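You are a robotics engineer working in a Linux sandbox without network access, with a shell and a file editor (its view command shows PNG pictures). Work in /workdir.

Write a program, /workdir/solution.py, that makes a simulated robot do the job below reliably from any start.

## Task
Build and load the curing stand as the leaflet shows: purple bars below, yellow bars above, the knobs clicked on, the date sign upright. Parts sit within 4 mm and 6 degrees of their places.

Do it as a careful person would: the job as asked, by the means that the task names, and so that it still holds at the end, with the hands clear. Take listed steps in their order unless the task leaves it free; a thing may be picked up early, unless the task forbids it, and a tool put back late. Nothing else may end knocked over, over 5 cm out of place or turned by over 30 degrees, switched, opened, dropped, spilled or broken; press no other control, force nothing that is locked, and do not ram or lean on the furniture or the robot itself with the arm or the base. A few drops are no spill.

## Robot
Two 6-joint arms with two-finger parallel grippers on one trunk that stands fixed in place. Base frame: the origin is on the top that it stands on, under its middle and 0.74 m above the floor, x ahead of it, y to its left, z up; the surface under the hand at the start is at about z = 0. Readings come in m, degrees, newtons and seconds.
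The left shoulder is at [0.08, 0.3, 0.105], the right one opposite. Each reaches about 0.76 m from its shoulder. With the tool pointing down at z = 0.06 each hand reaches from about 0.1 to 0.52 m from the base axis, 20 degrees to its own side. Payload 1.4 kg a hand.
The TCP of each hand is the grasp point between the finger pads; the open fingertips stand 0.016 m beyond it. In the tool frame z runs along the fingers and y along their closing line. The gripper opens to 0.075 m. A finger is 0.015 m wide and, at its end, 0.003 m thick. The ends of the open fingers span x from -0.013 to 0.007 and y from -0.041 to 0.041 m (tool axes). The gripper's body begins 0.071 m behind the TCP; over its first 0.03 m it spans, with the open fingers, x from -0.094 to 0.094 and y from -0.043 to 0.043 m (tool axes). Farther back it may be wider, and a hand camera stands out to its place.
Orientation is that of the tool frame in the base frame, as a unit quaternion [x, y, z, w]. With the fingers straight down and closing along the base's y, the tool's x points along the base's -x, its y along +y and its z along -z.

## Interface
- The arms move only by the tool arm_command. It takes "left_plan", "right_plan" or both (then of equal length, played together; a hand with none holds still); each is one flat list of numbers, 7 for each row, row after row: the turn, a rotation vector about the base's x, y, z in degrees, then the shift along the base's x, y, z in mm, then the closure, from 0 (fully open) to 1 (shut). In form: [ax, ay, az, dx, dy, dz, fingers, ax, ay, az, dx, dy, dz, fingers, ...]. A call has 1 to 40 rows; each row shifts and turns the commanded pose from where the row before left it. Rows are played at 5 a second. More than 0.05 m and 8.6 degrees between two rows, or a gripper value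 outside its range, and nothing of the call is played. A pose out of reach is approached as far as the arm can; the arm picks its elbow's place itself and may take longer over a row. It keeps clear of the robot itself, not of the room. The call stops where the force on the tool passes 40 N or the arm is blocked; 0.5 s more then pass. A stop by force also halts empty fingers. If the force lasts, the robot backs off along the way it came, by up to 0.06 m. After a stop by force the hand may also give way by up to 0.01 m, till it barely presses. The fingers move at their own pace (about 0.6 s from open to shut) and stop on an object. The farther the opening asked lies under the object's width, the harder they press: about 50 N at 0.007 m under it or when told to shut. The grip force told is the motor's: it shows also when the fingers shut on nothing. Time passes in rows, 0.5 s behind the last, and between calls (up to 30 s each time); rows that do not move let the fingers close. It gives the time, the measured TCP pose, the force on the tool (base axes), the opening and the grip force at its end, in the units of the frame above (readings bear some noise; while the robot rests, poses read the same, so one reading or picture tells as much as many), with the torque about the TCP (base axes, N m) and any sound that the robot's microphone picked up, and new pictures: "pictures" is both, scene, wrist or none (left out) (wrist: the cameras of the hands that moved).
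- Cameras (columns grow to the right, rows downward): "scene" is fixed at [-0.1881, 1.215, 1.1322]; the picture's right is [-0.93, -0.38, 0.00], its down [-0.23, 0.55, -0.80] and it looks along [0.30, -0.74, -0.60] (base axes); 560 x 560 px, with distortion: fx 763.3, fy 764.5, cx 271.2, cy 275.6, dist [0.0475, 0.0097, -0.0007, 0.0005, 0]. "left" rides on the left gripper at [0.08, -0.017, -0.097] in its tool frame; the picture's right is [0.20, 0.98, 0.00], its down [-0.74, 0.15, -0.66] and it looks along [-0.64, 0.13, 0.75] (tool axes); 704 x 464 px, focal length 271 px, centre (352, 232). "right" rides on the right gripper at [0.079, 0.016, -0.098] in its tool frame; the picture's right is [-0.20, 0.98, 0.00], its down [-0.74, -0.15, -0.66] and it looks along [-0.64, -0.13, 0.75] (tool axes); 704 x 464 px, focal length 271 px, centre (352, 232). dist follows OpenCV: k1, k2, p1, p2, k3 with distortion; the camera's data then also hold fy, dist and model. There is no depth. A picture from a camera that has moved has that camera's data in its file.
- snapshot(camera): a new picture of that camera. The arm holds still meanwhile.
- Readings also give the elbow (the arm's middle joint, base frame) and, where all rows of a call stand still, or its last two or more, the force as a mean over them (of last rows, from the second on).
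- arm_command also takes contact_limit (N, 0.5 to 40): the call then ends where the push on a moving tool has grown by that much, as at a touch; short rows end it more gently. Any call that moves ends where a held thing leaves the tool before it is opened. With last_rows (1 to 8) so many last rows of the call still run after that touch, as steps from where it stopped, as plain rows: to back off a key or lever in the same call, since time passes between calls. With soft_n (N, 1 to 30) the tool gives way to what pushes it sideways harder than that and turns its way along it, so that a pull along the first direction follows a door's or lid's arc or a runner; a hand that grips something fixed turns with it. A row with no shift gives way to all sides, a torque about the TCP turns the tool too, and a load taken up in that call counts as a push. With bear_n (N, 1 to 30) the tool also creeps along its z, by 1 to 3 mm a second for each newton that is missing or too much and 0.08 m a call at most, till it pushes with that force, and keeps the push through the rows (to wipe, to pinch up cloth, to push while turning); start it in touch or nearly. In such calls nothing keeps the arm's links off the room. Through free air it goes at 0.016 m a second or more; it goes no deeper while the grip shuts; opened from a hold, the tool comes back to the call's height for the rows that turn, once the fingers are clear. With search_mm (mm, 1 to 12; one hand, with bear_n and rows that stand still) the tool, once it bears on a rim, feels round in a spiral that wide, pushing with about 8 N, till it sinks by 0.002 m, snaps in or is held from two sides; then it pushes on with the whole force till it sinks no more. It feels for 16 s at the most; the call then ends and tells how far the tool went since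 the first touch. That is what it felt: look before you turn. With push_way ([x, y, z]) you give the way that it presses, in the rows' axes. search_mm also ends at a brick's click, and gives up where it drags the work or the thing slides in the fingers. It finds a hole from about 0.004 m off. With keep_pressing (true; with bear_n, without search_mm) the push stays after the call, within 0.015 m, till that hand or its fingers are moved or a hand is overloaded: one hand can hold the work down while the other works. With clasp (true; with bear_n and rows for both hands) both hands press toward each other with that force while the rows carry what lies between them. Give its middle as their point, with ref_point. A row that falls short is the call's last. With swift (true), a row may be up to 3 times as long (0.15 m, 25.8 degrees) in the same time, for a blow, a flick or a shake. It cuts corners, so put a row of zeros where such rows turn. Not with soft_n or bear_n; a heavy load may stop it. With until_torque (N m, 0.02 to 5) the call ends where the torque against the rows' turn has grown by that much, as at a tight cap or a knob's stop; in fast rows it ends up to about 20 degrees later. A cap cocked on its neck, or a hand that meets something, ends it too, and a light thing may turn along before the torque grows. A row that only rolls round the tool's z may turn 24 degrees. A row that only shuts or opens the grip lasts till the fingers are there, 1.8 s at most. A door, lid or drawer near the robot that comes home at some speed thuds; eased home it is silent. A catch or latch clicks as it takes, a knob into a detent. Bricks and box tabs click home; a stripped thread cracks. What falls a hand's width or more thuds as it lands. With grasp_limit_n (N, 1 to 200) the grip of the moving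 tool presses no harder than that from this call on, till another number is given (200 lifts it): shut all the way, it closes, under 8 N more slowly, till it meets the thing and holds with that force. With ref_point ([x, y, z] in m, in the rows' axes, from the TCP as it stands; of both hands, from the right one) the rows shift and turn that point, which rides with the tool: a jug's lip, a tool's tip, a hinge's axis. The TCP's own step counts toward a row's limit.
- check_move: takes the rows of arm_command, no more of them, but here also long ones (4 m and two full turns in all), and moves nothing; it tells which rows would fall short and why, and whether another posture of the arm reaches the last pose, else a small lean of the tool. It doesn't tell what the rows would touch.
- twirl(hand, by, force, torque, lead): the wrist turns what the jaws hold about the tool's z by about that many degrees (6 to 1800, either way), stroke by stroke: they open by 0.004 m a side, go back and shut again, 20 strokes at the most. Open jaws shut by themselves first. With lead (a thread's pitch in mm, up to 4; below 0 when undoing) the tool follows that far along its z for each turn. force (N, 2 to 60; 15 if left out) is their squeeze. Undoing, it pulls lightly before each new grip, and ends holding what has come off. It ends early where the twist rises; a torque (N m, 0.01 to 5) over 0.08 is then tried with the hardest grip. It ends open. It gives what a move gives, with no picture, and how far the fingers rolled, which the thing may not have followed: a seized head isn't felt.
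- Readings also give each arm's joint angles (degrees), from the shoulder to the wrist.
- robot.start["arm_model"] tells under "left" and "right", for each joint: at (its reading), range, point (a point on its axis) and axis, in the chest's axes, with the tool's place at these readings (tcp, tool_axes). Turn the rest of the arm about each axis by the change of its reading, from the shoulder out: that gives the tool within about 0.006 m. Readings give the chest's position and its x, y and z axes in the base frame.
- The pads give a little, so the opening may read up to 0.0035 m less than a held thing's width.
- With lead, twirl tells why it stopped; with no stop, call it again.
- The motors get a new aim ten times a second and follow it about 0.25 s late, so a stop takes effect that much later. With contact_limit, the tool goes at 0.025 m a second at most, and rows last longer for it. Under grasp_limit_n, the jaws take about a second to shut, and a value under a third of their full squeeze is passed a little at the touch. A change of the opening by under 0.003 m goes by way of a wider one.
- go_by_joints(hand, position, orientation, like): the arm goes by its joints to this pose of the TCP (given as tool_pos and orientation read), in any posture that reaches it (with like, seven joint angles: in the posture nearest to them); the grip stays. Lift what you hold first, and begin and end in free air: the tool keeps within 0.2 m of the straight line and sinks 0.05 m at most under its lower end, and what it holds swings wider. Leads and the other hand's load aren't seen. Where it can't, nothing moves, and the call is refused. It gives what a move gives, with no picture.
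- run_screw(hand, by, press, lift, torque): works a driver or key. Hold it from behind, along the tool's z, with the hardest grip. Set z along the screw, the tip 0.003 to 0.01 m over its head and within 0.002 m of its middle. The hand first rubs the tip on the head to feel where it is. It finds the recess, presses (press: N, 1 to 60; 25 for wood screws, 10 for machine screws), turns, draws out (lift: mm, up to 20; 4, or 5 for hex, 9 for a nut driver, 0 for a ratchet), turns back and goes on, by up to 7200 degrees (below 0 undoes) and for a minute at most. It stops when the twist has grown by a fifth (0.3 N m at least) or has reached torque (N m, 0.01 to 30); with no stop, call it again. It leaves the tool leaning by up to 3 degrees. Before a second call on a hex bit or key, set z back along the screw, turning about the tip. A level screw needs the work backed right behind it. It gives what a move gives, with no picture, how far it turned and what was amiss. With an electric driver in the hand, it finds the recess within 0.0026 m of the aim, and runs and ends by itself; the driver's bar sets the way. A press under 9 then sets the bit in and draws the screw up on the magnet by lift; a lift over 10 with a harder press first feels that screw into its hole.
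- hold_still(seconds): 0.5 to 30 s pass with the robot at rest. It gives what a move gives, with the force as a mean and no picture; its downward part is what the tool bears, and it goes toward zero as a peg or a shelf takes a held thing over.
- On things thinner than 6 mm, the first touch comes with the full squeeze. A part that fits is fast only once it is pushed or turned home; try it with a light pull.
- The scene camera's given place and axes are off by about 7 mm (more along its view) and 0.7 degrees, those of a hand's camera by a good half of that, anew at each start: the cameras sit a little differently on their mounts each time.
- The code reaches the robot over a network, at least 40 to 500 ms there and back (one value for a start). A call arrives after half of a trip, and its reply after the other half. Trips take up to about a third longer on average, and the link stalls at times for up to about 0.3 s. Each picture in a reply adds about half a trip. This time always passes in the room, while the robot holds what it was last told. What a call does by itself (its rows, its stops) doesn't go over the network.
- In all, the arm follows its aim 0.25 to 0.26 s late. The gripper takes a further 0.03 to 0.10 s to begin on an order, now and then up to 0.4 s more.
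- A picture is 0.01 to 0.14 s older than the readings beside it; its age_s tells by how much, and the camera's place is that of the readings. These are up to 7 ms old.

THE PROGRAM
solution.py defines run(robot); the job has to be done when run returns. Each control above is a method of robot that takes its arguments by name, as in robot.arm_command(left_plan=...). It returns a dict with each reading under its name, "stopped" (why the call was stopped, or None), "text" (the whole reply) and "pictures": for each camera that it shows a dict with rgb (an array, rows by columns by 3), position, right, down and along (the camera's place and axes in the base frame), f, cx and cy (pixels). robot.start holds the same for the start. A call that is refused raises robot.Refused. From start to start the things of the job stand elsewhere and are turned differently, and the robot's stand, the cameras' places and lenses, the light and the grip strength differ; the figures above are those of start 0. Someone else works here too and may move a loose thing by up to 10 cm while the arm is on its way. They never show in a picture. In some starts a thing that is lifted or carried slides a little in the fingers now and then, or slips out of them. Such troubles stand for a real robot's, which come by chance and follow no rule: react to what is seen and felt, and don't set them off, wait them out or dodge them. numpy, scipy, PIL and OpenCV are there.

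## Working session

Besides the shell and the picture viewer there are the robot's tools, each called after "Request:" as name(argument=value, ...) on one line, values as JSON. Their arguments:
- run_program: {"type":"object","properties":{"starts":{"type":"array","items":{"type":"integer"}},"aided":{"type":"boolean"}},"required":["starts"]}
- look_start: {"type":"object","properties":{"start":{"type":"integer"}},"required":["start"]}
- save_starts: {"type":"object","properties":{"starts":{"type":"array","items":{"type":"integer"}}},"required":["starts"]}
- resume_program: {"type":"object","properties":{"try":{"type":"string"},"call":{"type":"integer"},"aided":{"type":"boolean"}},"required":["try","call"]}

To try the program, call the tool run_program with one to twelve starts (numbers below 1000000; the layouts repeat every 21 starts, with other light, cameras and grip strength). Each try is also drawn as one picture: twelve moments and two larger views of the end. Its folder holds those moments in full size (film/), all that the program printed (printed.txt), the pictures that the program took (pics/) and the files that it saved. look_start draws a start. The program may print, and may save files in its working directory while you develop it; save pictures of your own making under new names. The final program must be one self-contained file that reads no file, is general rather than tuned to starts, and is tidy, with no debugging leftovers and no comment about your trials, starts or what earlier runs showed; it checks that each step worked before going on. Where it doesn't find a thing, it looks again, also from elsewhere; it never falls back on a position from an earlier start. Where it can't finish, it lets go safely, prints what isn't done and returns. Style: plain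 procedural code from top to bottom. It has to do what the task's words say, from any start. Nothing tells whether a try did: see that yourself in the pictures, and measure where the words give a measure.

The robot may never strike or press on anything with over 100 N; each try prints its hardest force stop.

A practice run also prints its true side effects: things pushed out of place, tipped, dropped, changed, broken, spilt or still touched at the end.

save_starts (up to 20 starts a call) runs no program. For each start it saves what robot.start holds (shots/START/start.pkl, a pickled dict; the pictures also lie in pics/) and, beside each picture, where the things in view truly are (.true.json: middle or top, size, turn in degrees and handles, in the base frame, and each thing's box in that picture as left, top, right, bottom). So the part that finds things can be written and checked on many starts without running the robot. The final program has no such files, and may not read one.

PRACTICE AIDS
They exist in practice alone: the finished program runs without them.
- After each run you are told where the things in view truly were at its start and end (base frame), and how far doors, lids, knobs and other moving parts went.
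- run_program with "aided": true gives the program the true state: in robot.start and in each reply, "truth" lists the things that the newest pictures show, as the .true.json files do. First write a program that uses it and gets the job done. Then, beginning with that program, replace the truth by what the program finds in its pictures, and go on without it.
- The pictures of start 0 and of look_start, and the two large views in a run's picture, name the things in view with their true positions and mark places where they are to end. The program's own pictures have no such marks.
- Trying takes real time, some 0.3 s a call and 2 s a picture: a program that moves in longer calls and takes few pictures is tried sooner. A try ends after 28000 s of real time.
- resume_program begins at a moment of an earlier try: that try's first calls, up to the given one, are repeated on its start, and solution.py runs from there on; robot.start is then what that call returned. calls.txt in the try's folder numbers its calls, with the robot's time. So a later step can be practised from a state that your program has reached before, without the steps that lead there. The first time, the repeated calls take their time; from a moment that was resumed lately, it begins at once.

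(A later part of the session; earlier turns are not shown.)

```bash
cd /workdir/src; cat s1_*.py s2_*.py
```

```text
"""Builds and loads the soap curing stand with two arms and their hand cameras.

The program calibrates both arms on a survey of the table, finds the parts by colour and by
their edges, and then follows the leaflet: purple bars, posts, deck, knobs, yellow bars, sign.
Lengths are in m (the drawings of the parts in mm), angles in degrees, poses are 4 x 4 matrices.
"""
import cv2
import numpy as np
from scipy import ndimage
from scipy.spatial import ConvexHull
from scipy.spatial.transform import Rotation

# ---------------------------------------------------------------- poses

X, Y, Z = 0, 1, 2
RANDOM = np.random.default_rng(0)


def turn(axis, degrees):
    angle = np.radians(degrees)
    T = np.zeros(np.shape(angle) + (4, 4)) + np.eye(4)
    i, j = (axis + 1) % 3, (axis + 2) % 3
    T[..., i, i] = T[..., j, j] = np.cos(angle)
    T[..., j, i], T[..., i, j] = np.sin(angle), -np.sin(angle)
    return T


def shift(x, y, z):
    T = np.zeros(np.broadcast(x, y, z).shape + (4, 4)) + np.eye(4)
    T[..., 0, 3], T[..., 1, 3], T[..., 2, 3] = x, y, z
    return T


def up(T, height):
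    return shift(0, 0, height) @ T


def inv(T):
    return np.linalg.inv(T)


def apply(T, points):
    return points @ np.swapaxes(T[..., :3, :3], -1, -2) + T[..., None, :3, 3]


def unit(v):
    return v / np.maximum(np.linalg.norm(v, axis=-1, keepdims=True), 1e-12)


def moved(T, step):
    """T turned about its own origin by step[:3] (radians, base axes) and shifted by step[3:]."""
    out = shift(*(T[:3, 3] + step[3:]))
    out[:3, :3] = Rotation.from_rotvec(step[:3]).as_matrix() @ T[:3, :3]
    return out


def step_between(A, B):
    return np.r_[Rotation.from_matrix(B[:3, :3] @ A[:3, :3].T).as_rotvec(), B[:3, 3] - A[:3, 3]]


def carried_to(lever):
    """What a body's step does at a point that lies so far from its origin."""
    J = np.eye(6)
    J[3:, :3] = np.cross(np.eye(3), lever).T
    return J


def spread(tilt, yaw, across, height):
    """Standard deviations of a step, from degrees and mm."""
    return np.r_[np.radians([tilt, tilt, yaw]), np.array([across, across, height]) / 1000]


# ---------------------------------------------------------------- the arms

SIDE = {"left": 1.0, "right": -1.0}
SENSE = {"left": np.array([-1.0, 1, 1, 1, 1, 1]), "right": np.array([1.0, 1, 1, 1, -1, -1])}
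ZERO = np.array([0.0, 0, 90, 90, 90, 0])
LOW = np.array([-148.0, -88, 28, -88, 2, -118])
HIGH = np.array([173.0, 118, 175, 88, 178, 118])
DOWN = turn(Y, 180)
FLANGE = shift(-0.044, 0, -0.1663) @ DOWN
GIVE = np.array([0, 0.045, 0.12, 0.35, 1.0, 0])  # degrees that a joint bends for each N m
FOOT = {hand: shift(0.06, 0.3 * side, 0) for hand, side in SIDE.items()}
# The true foot and the joint offsets come from the calibration; mount, command and reading are added later.
ARMS = {hand: dict(foot=FOOT[hand] @ turn(Y, -1), offsets=np.zeros(6)) for hand in SIDE}


def arm_frames(hand, q, told=False):
    """Shoulder, elbow, forearm's end, wrist and tool for joint angles q: the true ones, or as the robot tells them."""
    a = (np.asarray(q, float) - ZERO) * SENSE[hand]
    shoulder = (FOOT[hand] if told else ARMS[hand]["foot"]) @ turn(Z, a[..., 0]) @ shift(0.02, 0, 0.105)
    elbow = shoulder @ turn(Y, a[..., 1]) @ shift(0, 0, 0.264)
    forearm = elbow @ turn(Y, a[..., 2]) @ shift(0.245, 0, 0.06)
    wrist = forearm @ turn(Y, a[..., 3]) @ shift(0, 0, -0.074)
    return shoulder, elbow, forearm, wrist, wrist @ turn(X, a[..., 4]) @ turn(Z, a[..., 5]) @ FLANGE


def tool_of(hand, q, told=False):
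    return arm_frames(hand, q, told)[-1]


def joints_of(hand, T, told=False):
    """Joint angles for tool poses T; NaN where they are out of reach."""
    wrist = inv(FOOT[hand] if told else ARMS[hand]["foot"]) @ T @ inv(FLANGE)
    w = wrist[..., :3, 3] - [0, 0, 0.105]
    swing = np.arctan2(w[..., 1], w[..., 0])
    M = turn(Z, -np.degrees(swing)) @ wrist
    pitch = np.arctan2(M[..., 0, 2], M[..., 2, 2])
    u = np.hypot(w[..., 0], w[..., 1]) - 0.02 + 0.074 * np.sin(pitch)
    v = w[..., 2] + 0.074 * np.cos(pitch)
    upper, lower = 0.264, np.hypot(0.245, 0.06)
    cosine = (u * u + v * v - upper**2 - lower**2) / (2 * upper * lower)
    bend = np.arccos(np.where(np.abs(cosine) <= 1, cosine, np.nan))
    lift = np.arctan2(u, v) - np.arctan2(lower * np.sin(bend), upper + lower * np.cos(bend))
    fold = bend - np.arctan2(0.245, 0.06)
    sway, roll = -np.arcsin(np.clip(M[..., 1, 2], -1, 1)), np.arctan2(M[..., 1, 0], M[..., 1, 1])
    return np.degrees(np.stack([swing, lift, fold, pitch - lift - fold, sway, roll], -1)) * SENSE[hand] + ZERO


def sag(hand, q):
    """How far the joints bend under the arm's own weight; the readings do not show it."""
    frames = arm_frames(hand, q)
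    points = [F[..., :3, 3] for F in frames[:4]] + [(frames[4] @ [-0.03, 0, -0.11, 1])[..., :3]]
    masses = [0.7, 1.2, 0.95, 0.4, 0.9]
    torque = np.zeros(np.shape(q))
    for k in range(4):
        axis = frames[k][..., :3, X if k == 3 else Y]
        lever = sum(m * (p - points[k]) for m, p in zip(masses[k + 1:], points[k + 1:]))
        torque[..., k + 1] = -9.81 * np.cross(axis, lever)[..., Z]
    return GIVE * torque * SENSE[hand]


def true_joints(hand, read):
    return read + ARMS[hand]["offsets"] + sag(hand, read)


def read_joints(hand, true):
    rough = true - ARMS[hand]["offsets"]
    return rough - sag(hand, rough)


def room(hand, q):
    """Degrees left to the nearest joint limit, for true joint angles q."""
    read = read_joints(hand, q)
    return np.nan_to_num(np.minimum(read - LOW, HIGH - read).min(-1), nan=-99.0)


def told_tool(reply, hand):
    T = shift(*reply[hand + "_tool_pos"])
    T[:3, :3] = Rotation.from_quat(reply[hand + "_orientation"]).as_matrix()
    return T


def told_camera(picture):
    C = shift(*picture["position"])
    C[:3, :3] = Rotation.from_matrix(np.c_[picture["right"], picture["down"], picture["along"]]).as_matrix()
    return C


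def told_joints(reply, hand):
    return joints_of(hand, told_tool(reply, hand), told=True)
from s1_arm import *


# ---------------------------------------------------------------- shapes

def box(x0, x1, y0, y1, z0, z1):
    return np.array([[x, y, z] for x in (x0, x1) for y in (y0, y1) for z in (z0, z1)], float)


def lathe(*profile, sides=20):
    """Corners of a round solid about z, from pairs of radius and height."""
    angles = np.arange(sides) * 2 * np.pi / sides
    return np.array([[r * np.cos(a), r * np.sin(a), z] for r, z in profile for a in angles])


def make_shape(solids, holes=(), gap=2.5):
    """Faces, bounding boxes and points along the edges of convex solids with round holes."""
    planes, edges = [], []
    for k, corners in enumerate(solids):
        hull = ConvexHull(corners)
        planes.append(np.unique(hull.equations.round(6), axis=0) * [1, 1, 1, 0.001])
        for f, triangle in enumerate(hull.simplices):
            for m, g in enumerate(hull.neighbors[f]):
                normals = hull.equations[[f, g], :3]
                if f < g and normals[0] @ normals[1] < 0.9995:
                    a, b = corners[np.delete(triangle, m)]
                    count = max(1, int(np.linalg.norm(b - a) / gap))
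                    for t in (np.arange(count) + 0.5) / count:
                        edges.append(np.r_[(a + t * (b - a)) / 1000, unit(b - a), normals.ravel(), k])
    edges = np.array(edges)
    for k, faces in enumerate(planes):
        heights = edges[:, :3] @ faces[:, :3].T + faces[:, 3]
        parallel = np.maximum(edges[:, 6:9] @ faces[:, :3].T, edges[:, 9:12] @ faces[:, :3].T) > 0.999
        flush = (heights.max(1) < 1e-5) & (parallel & (heights > -1e-5)).any(1)
        edges = edges[(edges[:, 12] == k) | ~(flush | (heights.max(1) < -1e-5))]
    for x, y, z, r in holes:
        rim = [np.r_[([x, y, z] + r * p) / 1000, -p[1], p[0], 0, 0, 0, 1, 0, 0, 1, -1] for p in lathe((1, 0))]
        edges = np.vstack([edges, rim])
    low, high = np.array([[c.min(0), c.max(0)] for c in solids]).transpose(1, 0, 2) / 1000
    return dict(solids=[c / 1000 for c in solids], planes=planes, middles=(low + high) / 2, halves=(high - low) / 2,
                points=edges[:, :3], tangents=edges[:, 3:6], normals=edges[:, 6:12].reshape(-1, 2, 3),
                sharp=((edges[:, 6:9] * edges[:, 9:12]).sum(1) < 0.8) | (edges[:, 12] < 0))


def finger_solids(side, apart=0.0):
    cuts = [box(back, 7, side * (apart + inner), side * (apart + outer), z, z)[::2] for z, back, inner, outer in
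            ((13.2, -2.6, -1.0, 1.8), (6, -11.4, -0.8, 3.1), (-13, -28, 0, 6.5), (-50, -58, 1.6, 22), (-62, -62, 2, 23.5))]
    return [np.vstack(pair) for pair in zip(cuts, cuts[1:])]


def jaw_outline(apart):
    """Both fingers, with only the edges that stand out against the room."""
    shape = make_shape(finger_solids(1, apart) + finger_solids(-1, apart), gap=1.5)
    points = shape["points"] * 1000
    use = (points[:, Z] > -45) & ((apart > 0) | ((points[:, X] > 6) & (np.abs(points[:, Y]) > 1.7)))
    return dict(shape, sharp=np.zeros(use.sum(), bool), **{key: shape[key][use] for key in ("points", "tangents", "normals")})


def frame_solids(feet, floor):
    """A slatted frame, long along x, with four pockets whose floor lies at that height."""
    solids, top = [], floor + 6
    for s in (1, -1):
        solids += [box(s * 108, s * 136, -55, 55, feet, floor), box(-108, 108, s * 28, s * 52, feet, floor),
                   box(-108, 108, s * 46.6, s * 52, floor, top)]
        for a, b in ((-100, -86.2), (-57.8, -38.2), (-9.8, 9.8), (38.2, 57.8), (86.2, 100)):
            solids.append(np.vstack([box(a, b, s * 28, s * 46.6, floor, top - 3), box(a + 3, b - 3, s * 28, s * 46.6, top, top)]))
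    return solids


def slot_solids(y):
    """The walls of a slot for the sign, with its middle at y."""
    return [solid for s in (1, -1) for solid in
            (box(-34, 34, y + s * 2.75, y + s * 7.75, 8, 20), box(s * 31, s * 34, y - 2.75, y + 2.75, 8, 20))]


CORNERS = [(122, 41), (-122, 41), (122, -41), (-122, -41)]
BAR = make_shape([box(-44.1, 44.1, -12.2, 12.2, -29.6, 29.6)])
POST = [lathe((10, 15.6), (10, 102)), lathe((4.9, 102), (4.9, 123), (3, 126)), lathe((3.9, 0), (5.9, 3), (5.9, 15.6))]
RACK = [box(-97, 97, -20, 20, 6, 22), box(-97, 97, -30, 30, 0, 6)]
RACK_HOLES = (-75, -25, 25, 75)
SHAPES = {
    "finger": make_shape(finger_solids(1) + [box(-90, 7, -33, 24, -71, -62)]),
    "thumb": make_shape(finger_solids(-1) + [box(-90, 7, -24, 33, -71, -62)]),
    "jaws": jaw_outline(37.5),
    "shut jaws": jaw_outline(0),
    "palm": make_shape([box(-94, 7, -43, 43, -101, -70)]),
    "base": make_shape(frame_solids(4.3, 20) + slot_solids(-74) + [box(-40, 40, -84, -52, 0.5, 8)],
                       [(x, y, 20, 6.2) for x, y in CORNERS]),
    "deck": make_shape(frame_solids(0.5, 12), [(x, y, 12, 5.7) for x, y in CORNERS]),
    "purple": BAR,
    "yellow": BAR,
    "post": make_shape(POST),
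    "knob": make_shape([lathe((11.5, 0), (11.5, 14), (10.8, 17), (8.8, 19.6), (5.8, 21.5), (3, 22.4), (0.4, 22.7))]),
    "sign": make_shape([box(-30, 30, -2, 2, 0, 45)]),
    "holder": make_shape(slot_solids(0) + [box(-36, 36, -20, 20, 0, 8)]),
    "rack": make_shape(RACK),
    "full rack": make_shape(RACK + [solid + [x, 0, 6] for x in RACK_HOLES for solid in POST[:2]]),
    "leaflet": make_shape([box(0, 8, -210, 210, 0, 300)], gap=6),
    "trunk": make_shape([lathe((47, 0), (47, 42)), lathe((33, 42), (33, 100)), box(-150, 15, -22, 22, 100, 500)], gap=20),
    "pedestal": make_shape([lathe((42, 0), (42, 150))], gap=20),
    "body": make_shape([box(22, 98, y - 110, y + 110, 0, 60) for y in (300, -300)]
                       + [box(-47, 47, -47, 47, 0, 53), box(-33, 33, -33, 33, 53, 100), box(-150, 15, -22, 22, 100, 500)], gap=50),
    "parked arm": make_shape([box(-150, 60, -50, 50, 130, 400), box(-120, 330, -60, 60, 220, 520)], gap=20),
}
MATERIAL = {"purple": "purple", "yellow": "yellow", "knob": "red", "sign": "dark", "leaflet": "paper", "litter": "not table"}


def gaps(points, thing):
    """How far the points are from the boxes round the thing's solids; below 0 inside."""
    shape = SHAPES[thing["kind"]]
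    out = np.abs(apply(inv(thing["T"]), points)[..., None, :] - shape["middles"]) - shape["halves"]
    return (np.linalg.norm(np.maximum(out, 0), axis=-1) + np.minimum(out.max(-1), 0)).min(-1)
```

```bash
cd /workdir/src; cat s6_*.py
```

```text
from s5_find import *


# ---------------------------------------------------------------- keeping clear

THINGS = []
STRUCK = {hand: [] for hand in SIDE}  # postures in which a move has failed; two strikes rule one out
CLUTTER, LITTER = np.ones((2,) + GROUND.shape[:2])  # distances from other work's wooden parts, and from all that is not bare table
CLUTTER_TOP = 0.06
OPEN = 0.075
FAR = 0.04  # gaps wider than this are not told apart
PARKED = np.array([-45.0, -22, 90, 75, 90, 0])
# Balls (x, y, z, radius) that fill one finger, and the rest of the left hand with its camera.
FINGER_BALLS = np.array([[x, y, z, r] for z, back, outer, r in
                         ((15.5, -2.6, 1.8, 1), (6, -11.4, 3.1, 1), (-3, -19, 5, 1), (-13, -28, 6.5, 2), (-25, -38, 11.5, 2),
                          (-37, -47, 16.5, 3), (-50, -58, 22, 3), (-66, -88, 22, 5))
                         for x in np.linspace(back + 1, 6, 2 + int(-back / 14)) for y in (0, outer - 1)]) / 1000
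HAND_BALLS = np.array([[x, y, -79, 15] for x in np.linspace(-82, -5, 5) for y in (-31, -10, 10, 31)]
                      + [[-44, 0, z, r] for z, r in ((-110, 33), (-135, 33), (-165, 40))]
                      + [[x, -x / 6, -116, 13] for x in (0, 20, 40, 60)] + [[90, -18, -112, 22]]) / 1000
# Balls along the arm, in the frames of the elbow, the forearm's end and the wrist.
LINK_BALLS = [np.array(balls) / 1000 for balls in ([[0, 0, z, 46] for z in (-110, -55, 0)],
                                                   [[x, 0, 0, 42] for x in (-220, -165, -110, -55, 0)],
                                                   [[0, 0, 35, 38], [68, 0, 3, 46]])]


def hand_balls(hand, tool, width, load):
    """Middles and radii of balls that fill the hand and its load."""
    balls = np.vstack([FINGER_BALLS, FINGER_BALLS * [1, -1, 1, 1], HAND_BALLS * [1, SIDE[hand], 1, 1]])
    if load:
        points = apply(load["grip"], SHAPES[load["kind"]]["points"][::4])
        balls = np.vstack([balls, np.c_[points, np.zeros(len(points))]])
    sides = np.r_[np.repeat([0.5, -0.5], len(FINGER_BALLS)), np.zeros(len(balls) - 2 * len(FINGER_BALLS))]
    return apply(tool, balls[:, :3] + np.multiply.outer(width, np.outer(sides, [0, 1, 0]))), balls[:, 3]


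def without(*left_out):
    return [thing for thing in THINGS if not any(thing is skip for skip in left_out)]


def obstacles(hand, *left_out):
    other = "left" if hand == "right" else "right"
    parked = dict(kind="parked arm", T=FOOT[other] @ turn(Z, PARKED[0] * SENSE[other][0]))
    return without(*left_out) + [parked]


def map_table(views):
    CLUTTER[:] = map_patches(views, "clutter", [0.02, 0.045], 60, THINGS)
    LITTER[:] = map_patches(views, "litter", [0.003, 0.012], 12, THINGS)


def under(chart, points):
    cells = np.clip(np.rint((points[..., :2] - GROUND[0, 0, :2]) / CELL).astype(int), 0, np.array(chart.shape) - 1)
    return chart[cells[..., 0], cells[..., 1]]


def free_space(points, radii, things):
    """The gap that each ball leaves to the things and the clutter."""
    radii = np.broadcast_to(radii, points.shape[:-1])
    gap = np.hypot(np.maximum(under(CLUTTER, points), 0), np.maximum(points[..., Z] - CLUTTER_TOP, 0)) - radii
    x, y, z, reach = *np.moveaxis(points, -1, 0).copy(), radii + FAR
    for thing in things:
        corners = apply(thing["T"], np.vstack(SHAPES[thing["kind"]]["solids"]))
        low, high = corners.min(0), corners.max(0)
        near = (y > low[Y] - reach) & (y < high[Y] + reach) & (x > low[X] - reach) & (x < high[X] + reach) & (z < high[Z] + reach)
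        if near.any():
            gap[near] = np.minimum(gap[near], gaps(points[near], thing) - radii[near])
    return np.minimum(gap, FAR)


def body_gap(hand, q, width, load):
    """The gap between the hand and the hull round the robot's own body, into which it refuses to move."""
    shoulder, elbow, _, _, tool = arm_frames(hand, read_joints(hand, q), told=True)
    points, radii = hand_balls(hand, tool, width, load)
    from_elbow = apply(inv(elbow), points)
    from_elbow[..., Z] -= np.clip(from_elbow[..., Z], -0.264, 0)
    to_upper_arm = np.linalg.norm(from_elbow, axis=-1) - 0.048
    to_shoulder = np.linalg.norm(apply(inv(shoulder), points) + [0.008, 0, 0.011], axis=-1) - 0.061
    return (np.min([to_upper_arm, to_shoulder, gaps(points, dict(kind="body", T=np.eye(4)))], 0) - 0.7 * radii).min(-1) - 0.002


def room_gap(hand, q, width, things, load=None):
    """The least gap between the arm at joint angles q and the room; the fingertips and the load may come close to the table."""
    frames = arm_frames(hand, q)
    points, radii = hand_balls(hand, frames[-1], width, load)
    points = np.concatenate([points] + [apply(frame, balls[:, :3]) for frame, balls in zip(frames[1:], LINK_BALLS)], -2)
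    radii = np.r_[radii, np.vstack(LINK_BALLS)[:, 3]]
    height = (points[..., Z] - radii) * np.where(radii < 0.0015, 5, 1) - 0.008 * (radii > 0.01)
    return np.minimum(free_space(points, radii, things), height).min(-1)


def clearance(hand, q, width, things, load=None):
    return np.minimum(room_gap(hand, q, width, things, load), body_gap(hand, q, width, load))


def densify(hand, corners):
    """Joint angles along a path through these ones, a small step apart."""
    path = [corners[0]]
    for a, b in zip(corners, corners[1:]):
        count = 1 + int(np.abs((b - a) * [1.5, 1.5, 1.5, 1, 1, 0.5]).max() / 3)
        path += list(np.linspace(a, b, count + 1)[1:])


def find_path(hand, start, end, width, things, load=None):
    """A path of joint angles that keeps clear of the things, straight up and by way of raised postures where needed; or None."""
    ends = np.array([start, end])
    end_gaps, end_tools = clearance(hand, ends, width, things, load), tool_of(hand, ends)
    best, best_slack = None, -1
    for attempt in range(400):
        lifted = joints_of(hand, up(end_tools, np.maximum(RANDOM.uniform(-0.08, 0.16, 2), 0)))
        lifted = np.where((room(hand, lifted)[:, None] > 2) & (attempt >= 6), lifted, ends)
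        raised = np.c_[lifted[:, 0], np.tile([-20, 85, 62, 90], (2, 1)), lifted[:, 5]]
        share = np.full((2, 1), attempt / 5) if attempt < 6 else RANDOM.uniform(0, 1.1, (2, 6)) * RANDOM.uniform(0.3, 1, (2, 1))
        vias = lifted + share * (raised - lifted) + min(attempt // 12, 3) / 2 * RANDOM.normal(size=(2, 6)) * [8, 6, 6, 8, 10, 25]
        vias = np.clip(vias, np.minimum(LOW + 6, lifted), np.maximum(HIGH - 6, lifted))
        path = densify(hand, [start, lifted[0], *vias, lifted[1], end])
        away = np.linalg.norm(tool_of(hand, path)[:, None, :3, 3] - end_tools[:, :3, 3], axis=-1)
        gap, near_ends = clearance(hand, path, width, things, load), (end_gaps - 0.004 + 0.15 * away).min(1)
        slack = (gap - np.minimum(near_ends, 0.028)).min()
        if slack > best_slack and (gap > np.minimum(near_ends + 0.001, 0.005)).all():
            best, best_slack = path, slack
        if best_slack >= 0 or (attempt >= 60 and best is not None):
            break
    return best


# ---------------------------------------------------------------- grips and places

PADS = np.array([0, 0, 0.009])  # where the pads end, in the tool's frame


def grips(width, spots, leans, facing=np.eye(4), slant=0, final=True):
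    """Grips across that width with the pads' ends at these spots of a part, leaning about the closing line.

    With a slant, the part is let go as deep in the slot as it goes at that angle, and drops the rest.
    A grip that is not final only serves to bring a fallen part to a better spot.
    """
    release = shift(0, 0.0003, 0.0105 - 0.00135 / np.tan(np.radians(slant))) @ turn(X, slant) if slant else np.eye(4)
    return [(width / 1000, abs(spot[X]) / 50 + slant / 6, release, final,
             shift(*np.array(spot) / 1000) @ facing @ turn(Y, -lean) @ DOWN @ shift(*-PADS)) for spot in spots for lean in leans]


def part(all_grips, same, entry, anchor, places, rise=0.045):
    """A kind of part: its grips, the turns that leave it the same, how deep it sits, on what, where, and how high it is lifted."""
    widths, costs, releases, final, poses = map(np.array, zip(*all_grips))
    return dict(widths=widths, costs=costs - costs.min(), releases=releases, final=final, grips=poses,
                same=same, entry=entry, anchor=anchor, places=places, rise=rise)


HALF_TURNS = turn(Z, np.array([0, 180]))
ALL_ROUND = turn(Z, np.arange(0, 360, 20))
BAR_TURNS = np.vstack([HALF_TURNS, HALF_TURNS @ turn(X, 180)])
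BAR_GRIPS = (grips(24.4, [(x, 0, 8) for x in (0, -22, 22)], range(-45, 46, 15)) + grips(24.4, [(x, 0, 16) for x in (0, -22, 22)], (52, 60))
             + grips(59.2, [(x, 0, 0) for x in (0, -18, 18)], range(-60, 61, 15), turn(X, 90))
             + grips(24.4, [(-34, 0, 8), (34, 0, 8)], range(-50, 51, 10)))
POST_GRIPS = grips(20, [(0, 0, 80)], range(-90, 91, 10)) + grips(20, [(0, 0, z) for z in (30, 55, 95)], (-90, -70, 70, 90), final=False)
KNOB_GRIPS = (grips(23, [(0, 0, 12)], range(-40, 41, 10)) + grips(23, [(0, 0, 12)], (-90, -75, -65, -55, 55, 65, 75, 90), final=False)
              + [grip for side in (-90, 90) for grip in grips(22.7, [(0, 0, 11.35)], (0, 10), turn(X, side), final=False)])
SIGN_GRIPS = [grip for slant in (11, 14, 17) for grip in grips(4, [(0, 0, 39), (-18, 0, 39), (18, 0, 39)], range(-40, 51, 10), slant=slant)]
GUIDES = [grip for slant in (13, 16, 19, 22) for grip in
          grips(18, [(x, 0, 0) for x in (0, -18, 18)], range(-40, 51, 10), turn(X, slant) @ shift(0, 0, 0.002))]
NUDGES = [grip for side in (0, -20, 20) for grip in grips(0, [(0, 0, 0)], range(-45, 46, 15), turn(X, side))]
POCKETS = [shift(x, 0, 0) @ turn(Z, 90) @ STANDING for x in (-0.072, -0.024, 0.024, 0.072)]
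HOLES = [shift(x / 1000, y / 1000, 0) for x, y in CORNERS]
# The sign goes in aslant, so that the hand stays clear of the deck above it.
PARTS = {
    "base": part(grips(24, [(0, 40, 19)] + [(x, y, 19) for x in (-48, 48) for y in (-40, 40)], range(-30, 31, 10)), np.eye(4)[None], 0, None, [], rise=0.03),
    "purple": part(BAR_GRIPS, BAR_TURNS, 0.006, "base", shift(0, 0, 0.02) @ POCKETS),
    "post": part(POST_GRIPS, ALL_ROUND, 0.014, "base", shift(0, 0, 0.006) @ HOLES),
    "deck": part(grips(24, [(x, y, 11) for x in (0, -48, 48) for y in (-40, 40)], range(-30, 31, 10)), HALF_TURNS, 0.024, "base",
                 [shift(0, 0, 0.108)], rise=0.036),
    "knob": part(KNOB_GRIPS, ALL_ROUND, 0.012, "deck", shift(0, 0, 0.0124) @ HOLES),
    "yellow": part(BAR_GRIPS, BAR_TURNS, 0.006, "deck", shift(0, 0, 0.012) @ POCKETS),
    "sign": part(SIGN_GRIPS, HALF_TURNS, 0.012, "base", [shift(0, -0.074, 0.008)], rise=0.03),
    "guide": part(GUIDES, HALF_TURNS, 0, None, [], rise=0.03),
    "nudge": part(NUDGES, ALL_ROUND, 0, None, []),
}
STEPS = ("purple", "post", "deck", "knob", "yellow", "sign")


def backed(tool, distance):
    """The tool's pose drawn back by that distance, as straight up as it goes without a push on the pads."""
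    way = unit([0, 0, 1] - tool[..., Z, Y, None] * tool[..., :3, Y])
    return shift(*np.moveaxis(distance * way, -1, 0)) @ tool


def grip_gaps(hand, q, opening, things):
    """The least gaps to the room and to the robot's body, for joint angles at a grip and above it; the grip itself may be tight."""
    gap = room_gap(hand, q, opening, things)
    return np.minimum(4 * gap[0], gap[1:].min(0)), body_gap(hand, q, opening, None).min(0)


def widest_opening(hand, tool, width):
    q = joints_of(hand, np.array([backed(tool, distance) for distance in (0, 0.004, 0.016, 0.03)]))
    openings = np.minimum(width + np.array([0.06, 0.045, 0.035, 0.027, 0.02, 0.014]), OPEN)
    return openings[np.argmax([min(*grip_gaps(hand, q, opening, obstacles(hand)), 0.008) for opening in openings])]


def rate_grips(hand, kind, T, things, spare=0.014, pick=False):
    """Ratings and tool poses for the part at pose T, by way of turning it and by grip; below 0 where one cannot be had.

    A pick may come so near the robot's body that only the robot can tell whether it gets there.
    """
    tools = T @ PARTS[kind]["same"][:, None] @ PARTS[kind]["grips"]
    q = joints_of(hand, np.array([(backed if pick else up)(tools, share * PARTS[kind]["rise"]) for share in (0, 0.1, 0.5, 1)]))
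    slack, cameras = room(hand, q).min(0), up(tools, 0.02) @ ARMS[hand]["mount"]
    strikes = (np.abs(q[0, ..., None, :] - np.reshape(STRUCK[hand], (-1, 6))).max(-1) < 5).sum(-1)
    ok = (slack > 2) & (tools[..., Z, Z] < -0.3) & (np.abs(tools[..., Z, Y]) < 0.75) & (cameras[..., Z, Z] < 0.25) & (strikes < 2)
    rating = np.full(slack.shape, -1.0)
    if ok.any():
        grip = np.nonzero(ok)[1]
        gap, own = grip_gaps(hand, q[:, ok], np.minimum(PARTS[kind]["widths"][grip] + spare, OPEN), things)
        strain = ramp(q[0, ok, 2], 65, 35) + ramp(q[0, ok, 0], 65, 90) + np.abs(q[0, ok, 4] - 90) / 90 + PARTS[kind]["costs"][grip]
        strain += (0.5 * (1 + tools[..., Z, Z]) + tools[..., Z, Y] ** 2 + ramp(cameras[..., Z, Z], -0.15, 0.25) + 0.7 * strikes)[ok]
        mouth = up(T, PARTS[kind]["entry"] + 0.004).reshape(-1, 4, 4)[0, :3, 3]
        blind = np.any([hidden(mouth, cameras[ok, :3, 3], thing, 0.002) for thing in things], axis=0)
        worth = 5 + 2 * ramp(gap, 0.002, 0.012) + ramp(slack[ok], 3, 12) - 4.5 * ramp(own, 0.014, -0.005) - strain - 0.7 * blind
        rating[ok] = np.where((gap > 0.003) & (own > (-0.005 if pick else 0.003)), np.maximum(worth, 0.1), -1)
    return rating, tools


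def best_ways(hand, options):
    """For each grip, the best rating and its tool pose among these ratings and tool poses."""
    ratings, tools = (np.vstack(column) for column in zip(*options))
    return dict(hand=hand, ratings=ratings.max(0), tools=tools[ratings.argmax(0), np.arange(ratings.shape[1])])


def rate_picks(hand, thing):
    """The best way to take the thing with each grip. The shutting jaws may also turn a bar into line, or tilt the sign."""
    kind, turns = thing["kind"], []
    options = [rate_grips(hand, kind, thing["T"], obstacles(hand, thing), pick=True)]
    if kind == "sign" and "on" not in thing:
        turns = [([0, 0, 0.022], X, angle) for angle in (9, 14, 19)]
    elif kind in BARS and abs(thing["T"][Z, Z]) > 0.99:
        turns = [([0, 0, 0], Z, angle) for angle in (15, 25, 35, 45)]
        turns += [([x, 0, 0], Z, angle) for x in (-0.034, 0.034) for angle in (15, 25) if options[0][0].max() < 5]
    for pivot, axis, angle in turns:
        for T in thing["T"] @ shift(*pivot) @ turn(axis, np.array([-angle, angle])) @ inv(shift(*pivot)):
            if kind == "sign" or free_space(apply(T, BAR["points"]), 0, obstacles(hand, thing)).min() > 0.004:
                rating, tools = rate_grips(hand, kind, T, obstacles(hand), 0.015 + 0.0007 * angle * (kind in BARS))
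                between = gaps(apply(tools, np.array([PADS]))[..., 0, :], thing) < 0.004
                options.append((np.where(between, rating * (0.7 - angle / 150), -1), tools))
    return dict(best_ways(hand, options), thing=thing)


def rate_puts(hand, thing, T, place=None):
    rating, tools = rate_grips(hand, thing["kind"], T, obstacles(hand, thing))
    rating[:, ~PARTS[thing["kind"]]["final"] & (place is not None)] = -1
    return dict(best_ways(hand, [(rating, tools)]), thing=thing, place=place)


def the(kind):
    return next(thing for thing in THINGS if thing["kind"] == kind)


def place_pose(kind, place):
    return the(PARTS[kind]["anchor"])["T"] @ PARTS[kind]["places"][place]


def free_places(kind):
    return sorted(set(range(len(PARTS[kind]["places"]))) - {thing.get("place") for thing in THINGS if thing["kind"] == kind})


def best_move(picks, puts, chance=0.0):
    """The best pair of a pick and a put with the same hand and grip; chance shuffles the ratings."""
    best = dict(rating=0)
    for pick in picks:
        for put in puts:
            both = pick["ratings"] + put["ratings"] + RANDOM.uniform(0, chance, len(put["ratings"]))
            rating = both * (np.minimum(pick["ratings"], put["ratings"]) > 0) * (pick["hand"] == put["hand"])
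            k = rating.argmax()
            if rating[k] > best["rating"]:
                best = dict(rating=rating[k], hand=pick["hand"], thing=pick["thing"], way=pick["thing"]["kind"], place=put["place"],
                            grip=k, take=pick["tools"][k], put=put["tools"][k])
    return best


def upright(thing):
    return thing["T"][Z, Z] > 0.999


def table_spots(thing):
    """How both hands could set the thing down on free spots of the table, in each way that it can rest."""
    spots = np.random.default_rng(1).uniform([0.08, -0.55, 0], [0.52, 0.55, 360], (400, 3))
    rests = RESTS.get(thing["kind"], [np.eye(4)])
    if thing["kind"] == "knob":  # a knob that is let go on its rim rights itself
        rests = rests[:1] if upright(thing) else [shift(0, 0, 0.0043) @ turn(Y, 22), rests[1]]
    poses = np.array([shift(x, y, 0) @ turn(Z, yaw) @ rest for x, y, yaw in spots for rest in rests])
    points = apply(poses, SHAPES[thing["kind"]]["points"][::3])
    free = (free_space(points, 0, without(thing)).min(1) > 0.018) & (under(LITTER, points).min(1) > 0.025)
    return [[rate_puts(hand, thing, T) for hand in SIDE] for T in poses[free]]


def plan_relay(picks, puts, spots, chance):
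    """A move to the spot on the table from where the fewest further moves lead to a place."""
    for _ in range(3):
        merged = [dict(put, ratings=np.max([other["ratings"] for other in puts if other["hand"] == put["hand"]], 0)) for put in puts[:2]]
        puts = [dict(way, ratings=np.minimum(way["ratings"], onward / 2)) for ways in spots
                if (onward := best_move(ways, merged)["rating"]) > 0 for way in ways]
        if (move := best_move(picks, puts, chance))["rating"] > 0:
            break
    return move


def rate_places(thing):
    """How both hands could set the thing in the free places on which nothing else lies."""
    kind, loose = thing["kind"], [other for other in without(thing) if other["kind"] in STEPS and "place" not in other]
    return [rate_puts(hand, thing, place_pose(kind, place) @ PARTS[kind]["releases"], place) for place in free_places(kind) for hand in SIDE
            if not any(overlap(dict(kind=kind, T=place_pose(kind, place)), other) for other in loose)]


def room_for_sign(T):
    """How well a hand could set the sign into the finished stand, with the base at pose T."""
    anchors = dict(base=T, deck=T @ PARTS["deck"]["places"][0])
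    stand = [dict(kind=kind, T=anchors[PARTS[kind]["anchor"]] @ place) for kind in STEPS[:-1] for place in PARTS[kind]["places"]]
    gone = [thing for thing in THINGS if thing["kind"] in PARTS]
    slot = T @ PARTS["sign"]["places"][0] @ PARTS["sign"]["releases"]
    ratings = [rate_grips(hand, "sign", slot, obstacles(hand, *gone) + stand + [dict(kind="base", T=T)])[0] for hand in SIDE]
    return np.sort(ratings, axis=None)[-15:].mean()


def plan_shift(base, chance):
    """A short move of the empty base to where the hands have more room for the sign."""
    puts = []
    for way in np.radians(range(0, 360, 20)):
        for yaw in (-16, -8, 0, 8, 16):
            T = shift(0.041 * np.cos(way), 0.041 * np.sin(way), 0) @ base["T"] @ turn(Z, yaw)
            if free_space(apply(T, SHAPES["base"]["points"][::3]), 0, without(base)).min() > 0.01 and (gain := room_for_sign(T)) > 0:
                puts += [rate_puts(hand, base, T) for hand in SIDE]
                puts[-2:] = [dict(put, ratings=put["ratings"] * gain**2 / 50) for put in puts[-2:]]
    return best_move([rate_picks(hand, base) for hand in SIDE], puts, chance)


def ease_of_taking(thing, way, length):
    """How well a hand could take the part after a push that way, which also turns it and lets it stray a little."""
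    aside, ratings = np.cross([0, 0, 1], way), []
    for stray, yaw in ((0, 0), (-0.15, -12), (-0.15, 12), (0.15, -12), (0.15, 12)):
        T = moved(thing["T"], np.r_[0, 0, np.radians(yaw), length * (way + stray * aside)])
        ratings.append(max(0, *(rate_grips(hand, thing["kind"], T, obstacles(hand, thing), pick=True)[0].max() for hand in SIDE)))
    return np.mean(ratings) + 20 * min(gaps(thing["T"][:3, 3] + length * way, dict(kind="body", T=np.eye(4))), 0.1)


def plan_nudge(thing, chance):
    """A push with the shut fingers that takes a part, which no hand can carry off, to where it is easier to grip."""
    T, moves = thing["T"], [dict(rating=0)]
    points = apply(T, SHAPES[thing["kind"]]["points"])
    level = unit(T[:3, np.abs(T[Z, :3]).argmin()] * [1, 1, 0])
    for way in turn(Z, np.arange(0, 360, 45))[:, :3, :3] @ level if points[:, Z].min() < 0.005 else ():
        line = np.r_[points[:, :2].mean(0), 0.014] - np.outer(np.arange(0, 0.08, 0.001), way)
        start = shift(*line[np.argmax(gaps(line, thing) > 0.009)])
        befores = [rate_grips(hand, "nudge", start, obstacles(hand), 0, pick=True) for hand in SIDE]
        for length in (0.03, 0.06, 0.09):
            if max(before.max() for before, _ in befores) < 0 or free_space(points + length * way, 0, without(thing)).min() < 0.003:
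                break
            gain = ease_of_taking(thing, way, length)
            for hand, (before, takes) in zip(SIDE, befores):
                after, puts = rate_grips(hand, "nudge", shift(*(length + 0.008) * way) @ start, obstacles(hand, thing), 0, pick=True)
                before[after < 0] = -1
                rating = (before > 0) * (np.minimum(before, after) + 2 * gain + 3 - 30 * length + RANDOM.uniform(0, chance, before.shape))
                k = np.unravel_index(rating.argmax(), rating.shape)
                moves.append(dict(rating=rating[k], hand=hand, thing=thing, way="nudge", place=None, grip=k[1], take=takes[k], put=puts[k]))
    return max(moves, key=lambda move: move["rating"])


def rate_guides(hand):
    """Ratings and tool poses in which half-open jaws hold the sign's top edge over the middle of its slot."""
    return rate_grips(hand, "guide", up(the("sign")["T"], 0.042), obstacles(hand, the("sign")), 0)


def plan_guide(chance):
    ways = [dict(best_ways(hand, [rate_guides(hand)]), thing=the("sign"), place=0) for hand in SIDE]
    if (move := best_move(ways, ways, chance))["rating"] == 0:
        raise RuntimeError("no hand gets to the sign")
    return dict(move, way="guide")


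def plan_move(kind, chance):
    """The next move for a part of that kind, fallen ones first: to a free place if one grip can do that, else to a better spot."""
    loose = [thing for thing in THINGS if thing["kind"] == kind and "place" not in thing]
    for group in ([thing for thing in loose if thing.get("tumbled")], loose):
        options = [(thing, [rate_picks(hand, thing) for hand in SIDE], rate_places(thing)) for thing in group]
        # A knob that lies on its side would sit askew in the grip, so it is stood up first.
        moves = [best_move(picks, puts, chance) for thing, picks, puts in options if kind != "knob" or upright(thing)]
        move = max(moves, key=lambda move: move["rating"], default=dict(rating=0))
        for thing, picks, puts in options:
            if move["rating"] == 0 and max(pick["ratings"].max() for pick in picks) > 0:
                move = plan_shift(thing, chance) if kind == "base" else plan_relay(picks, puts, table_spots(thing), chance)
        for thing in group if kind in STEPS else ():
            move = move if move["rating"] > 0 else plan_nudge(thing, chance)
        if move["rating"] > 0:
            return move
    raise RuntimeError(f"no hand can move a {kind} part" if loose else f"no loose {kind} part is in sight")
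```

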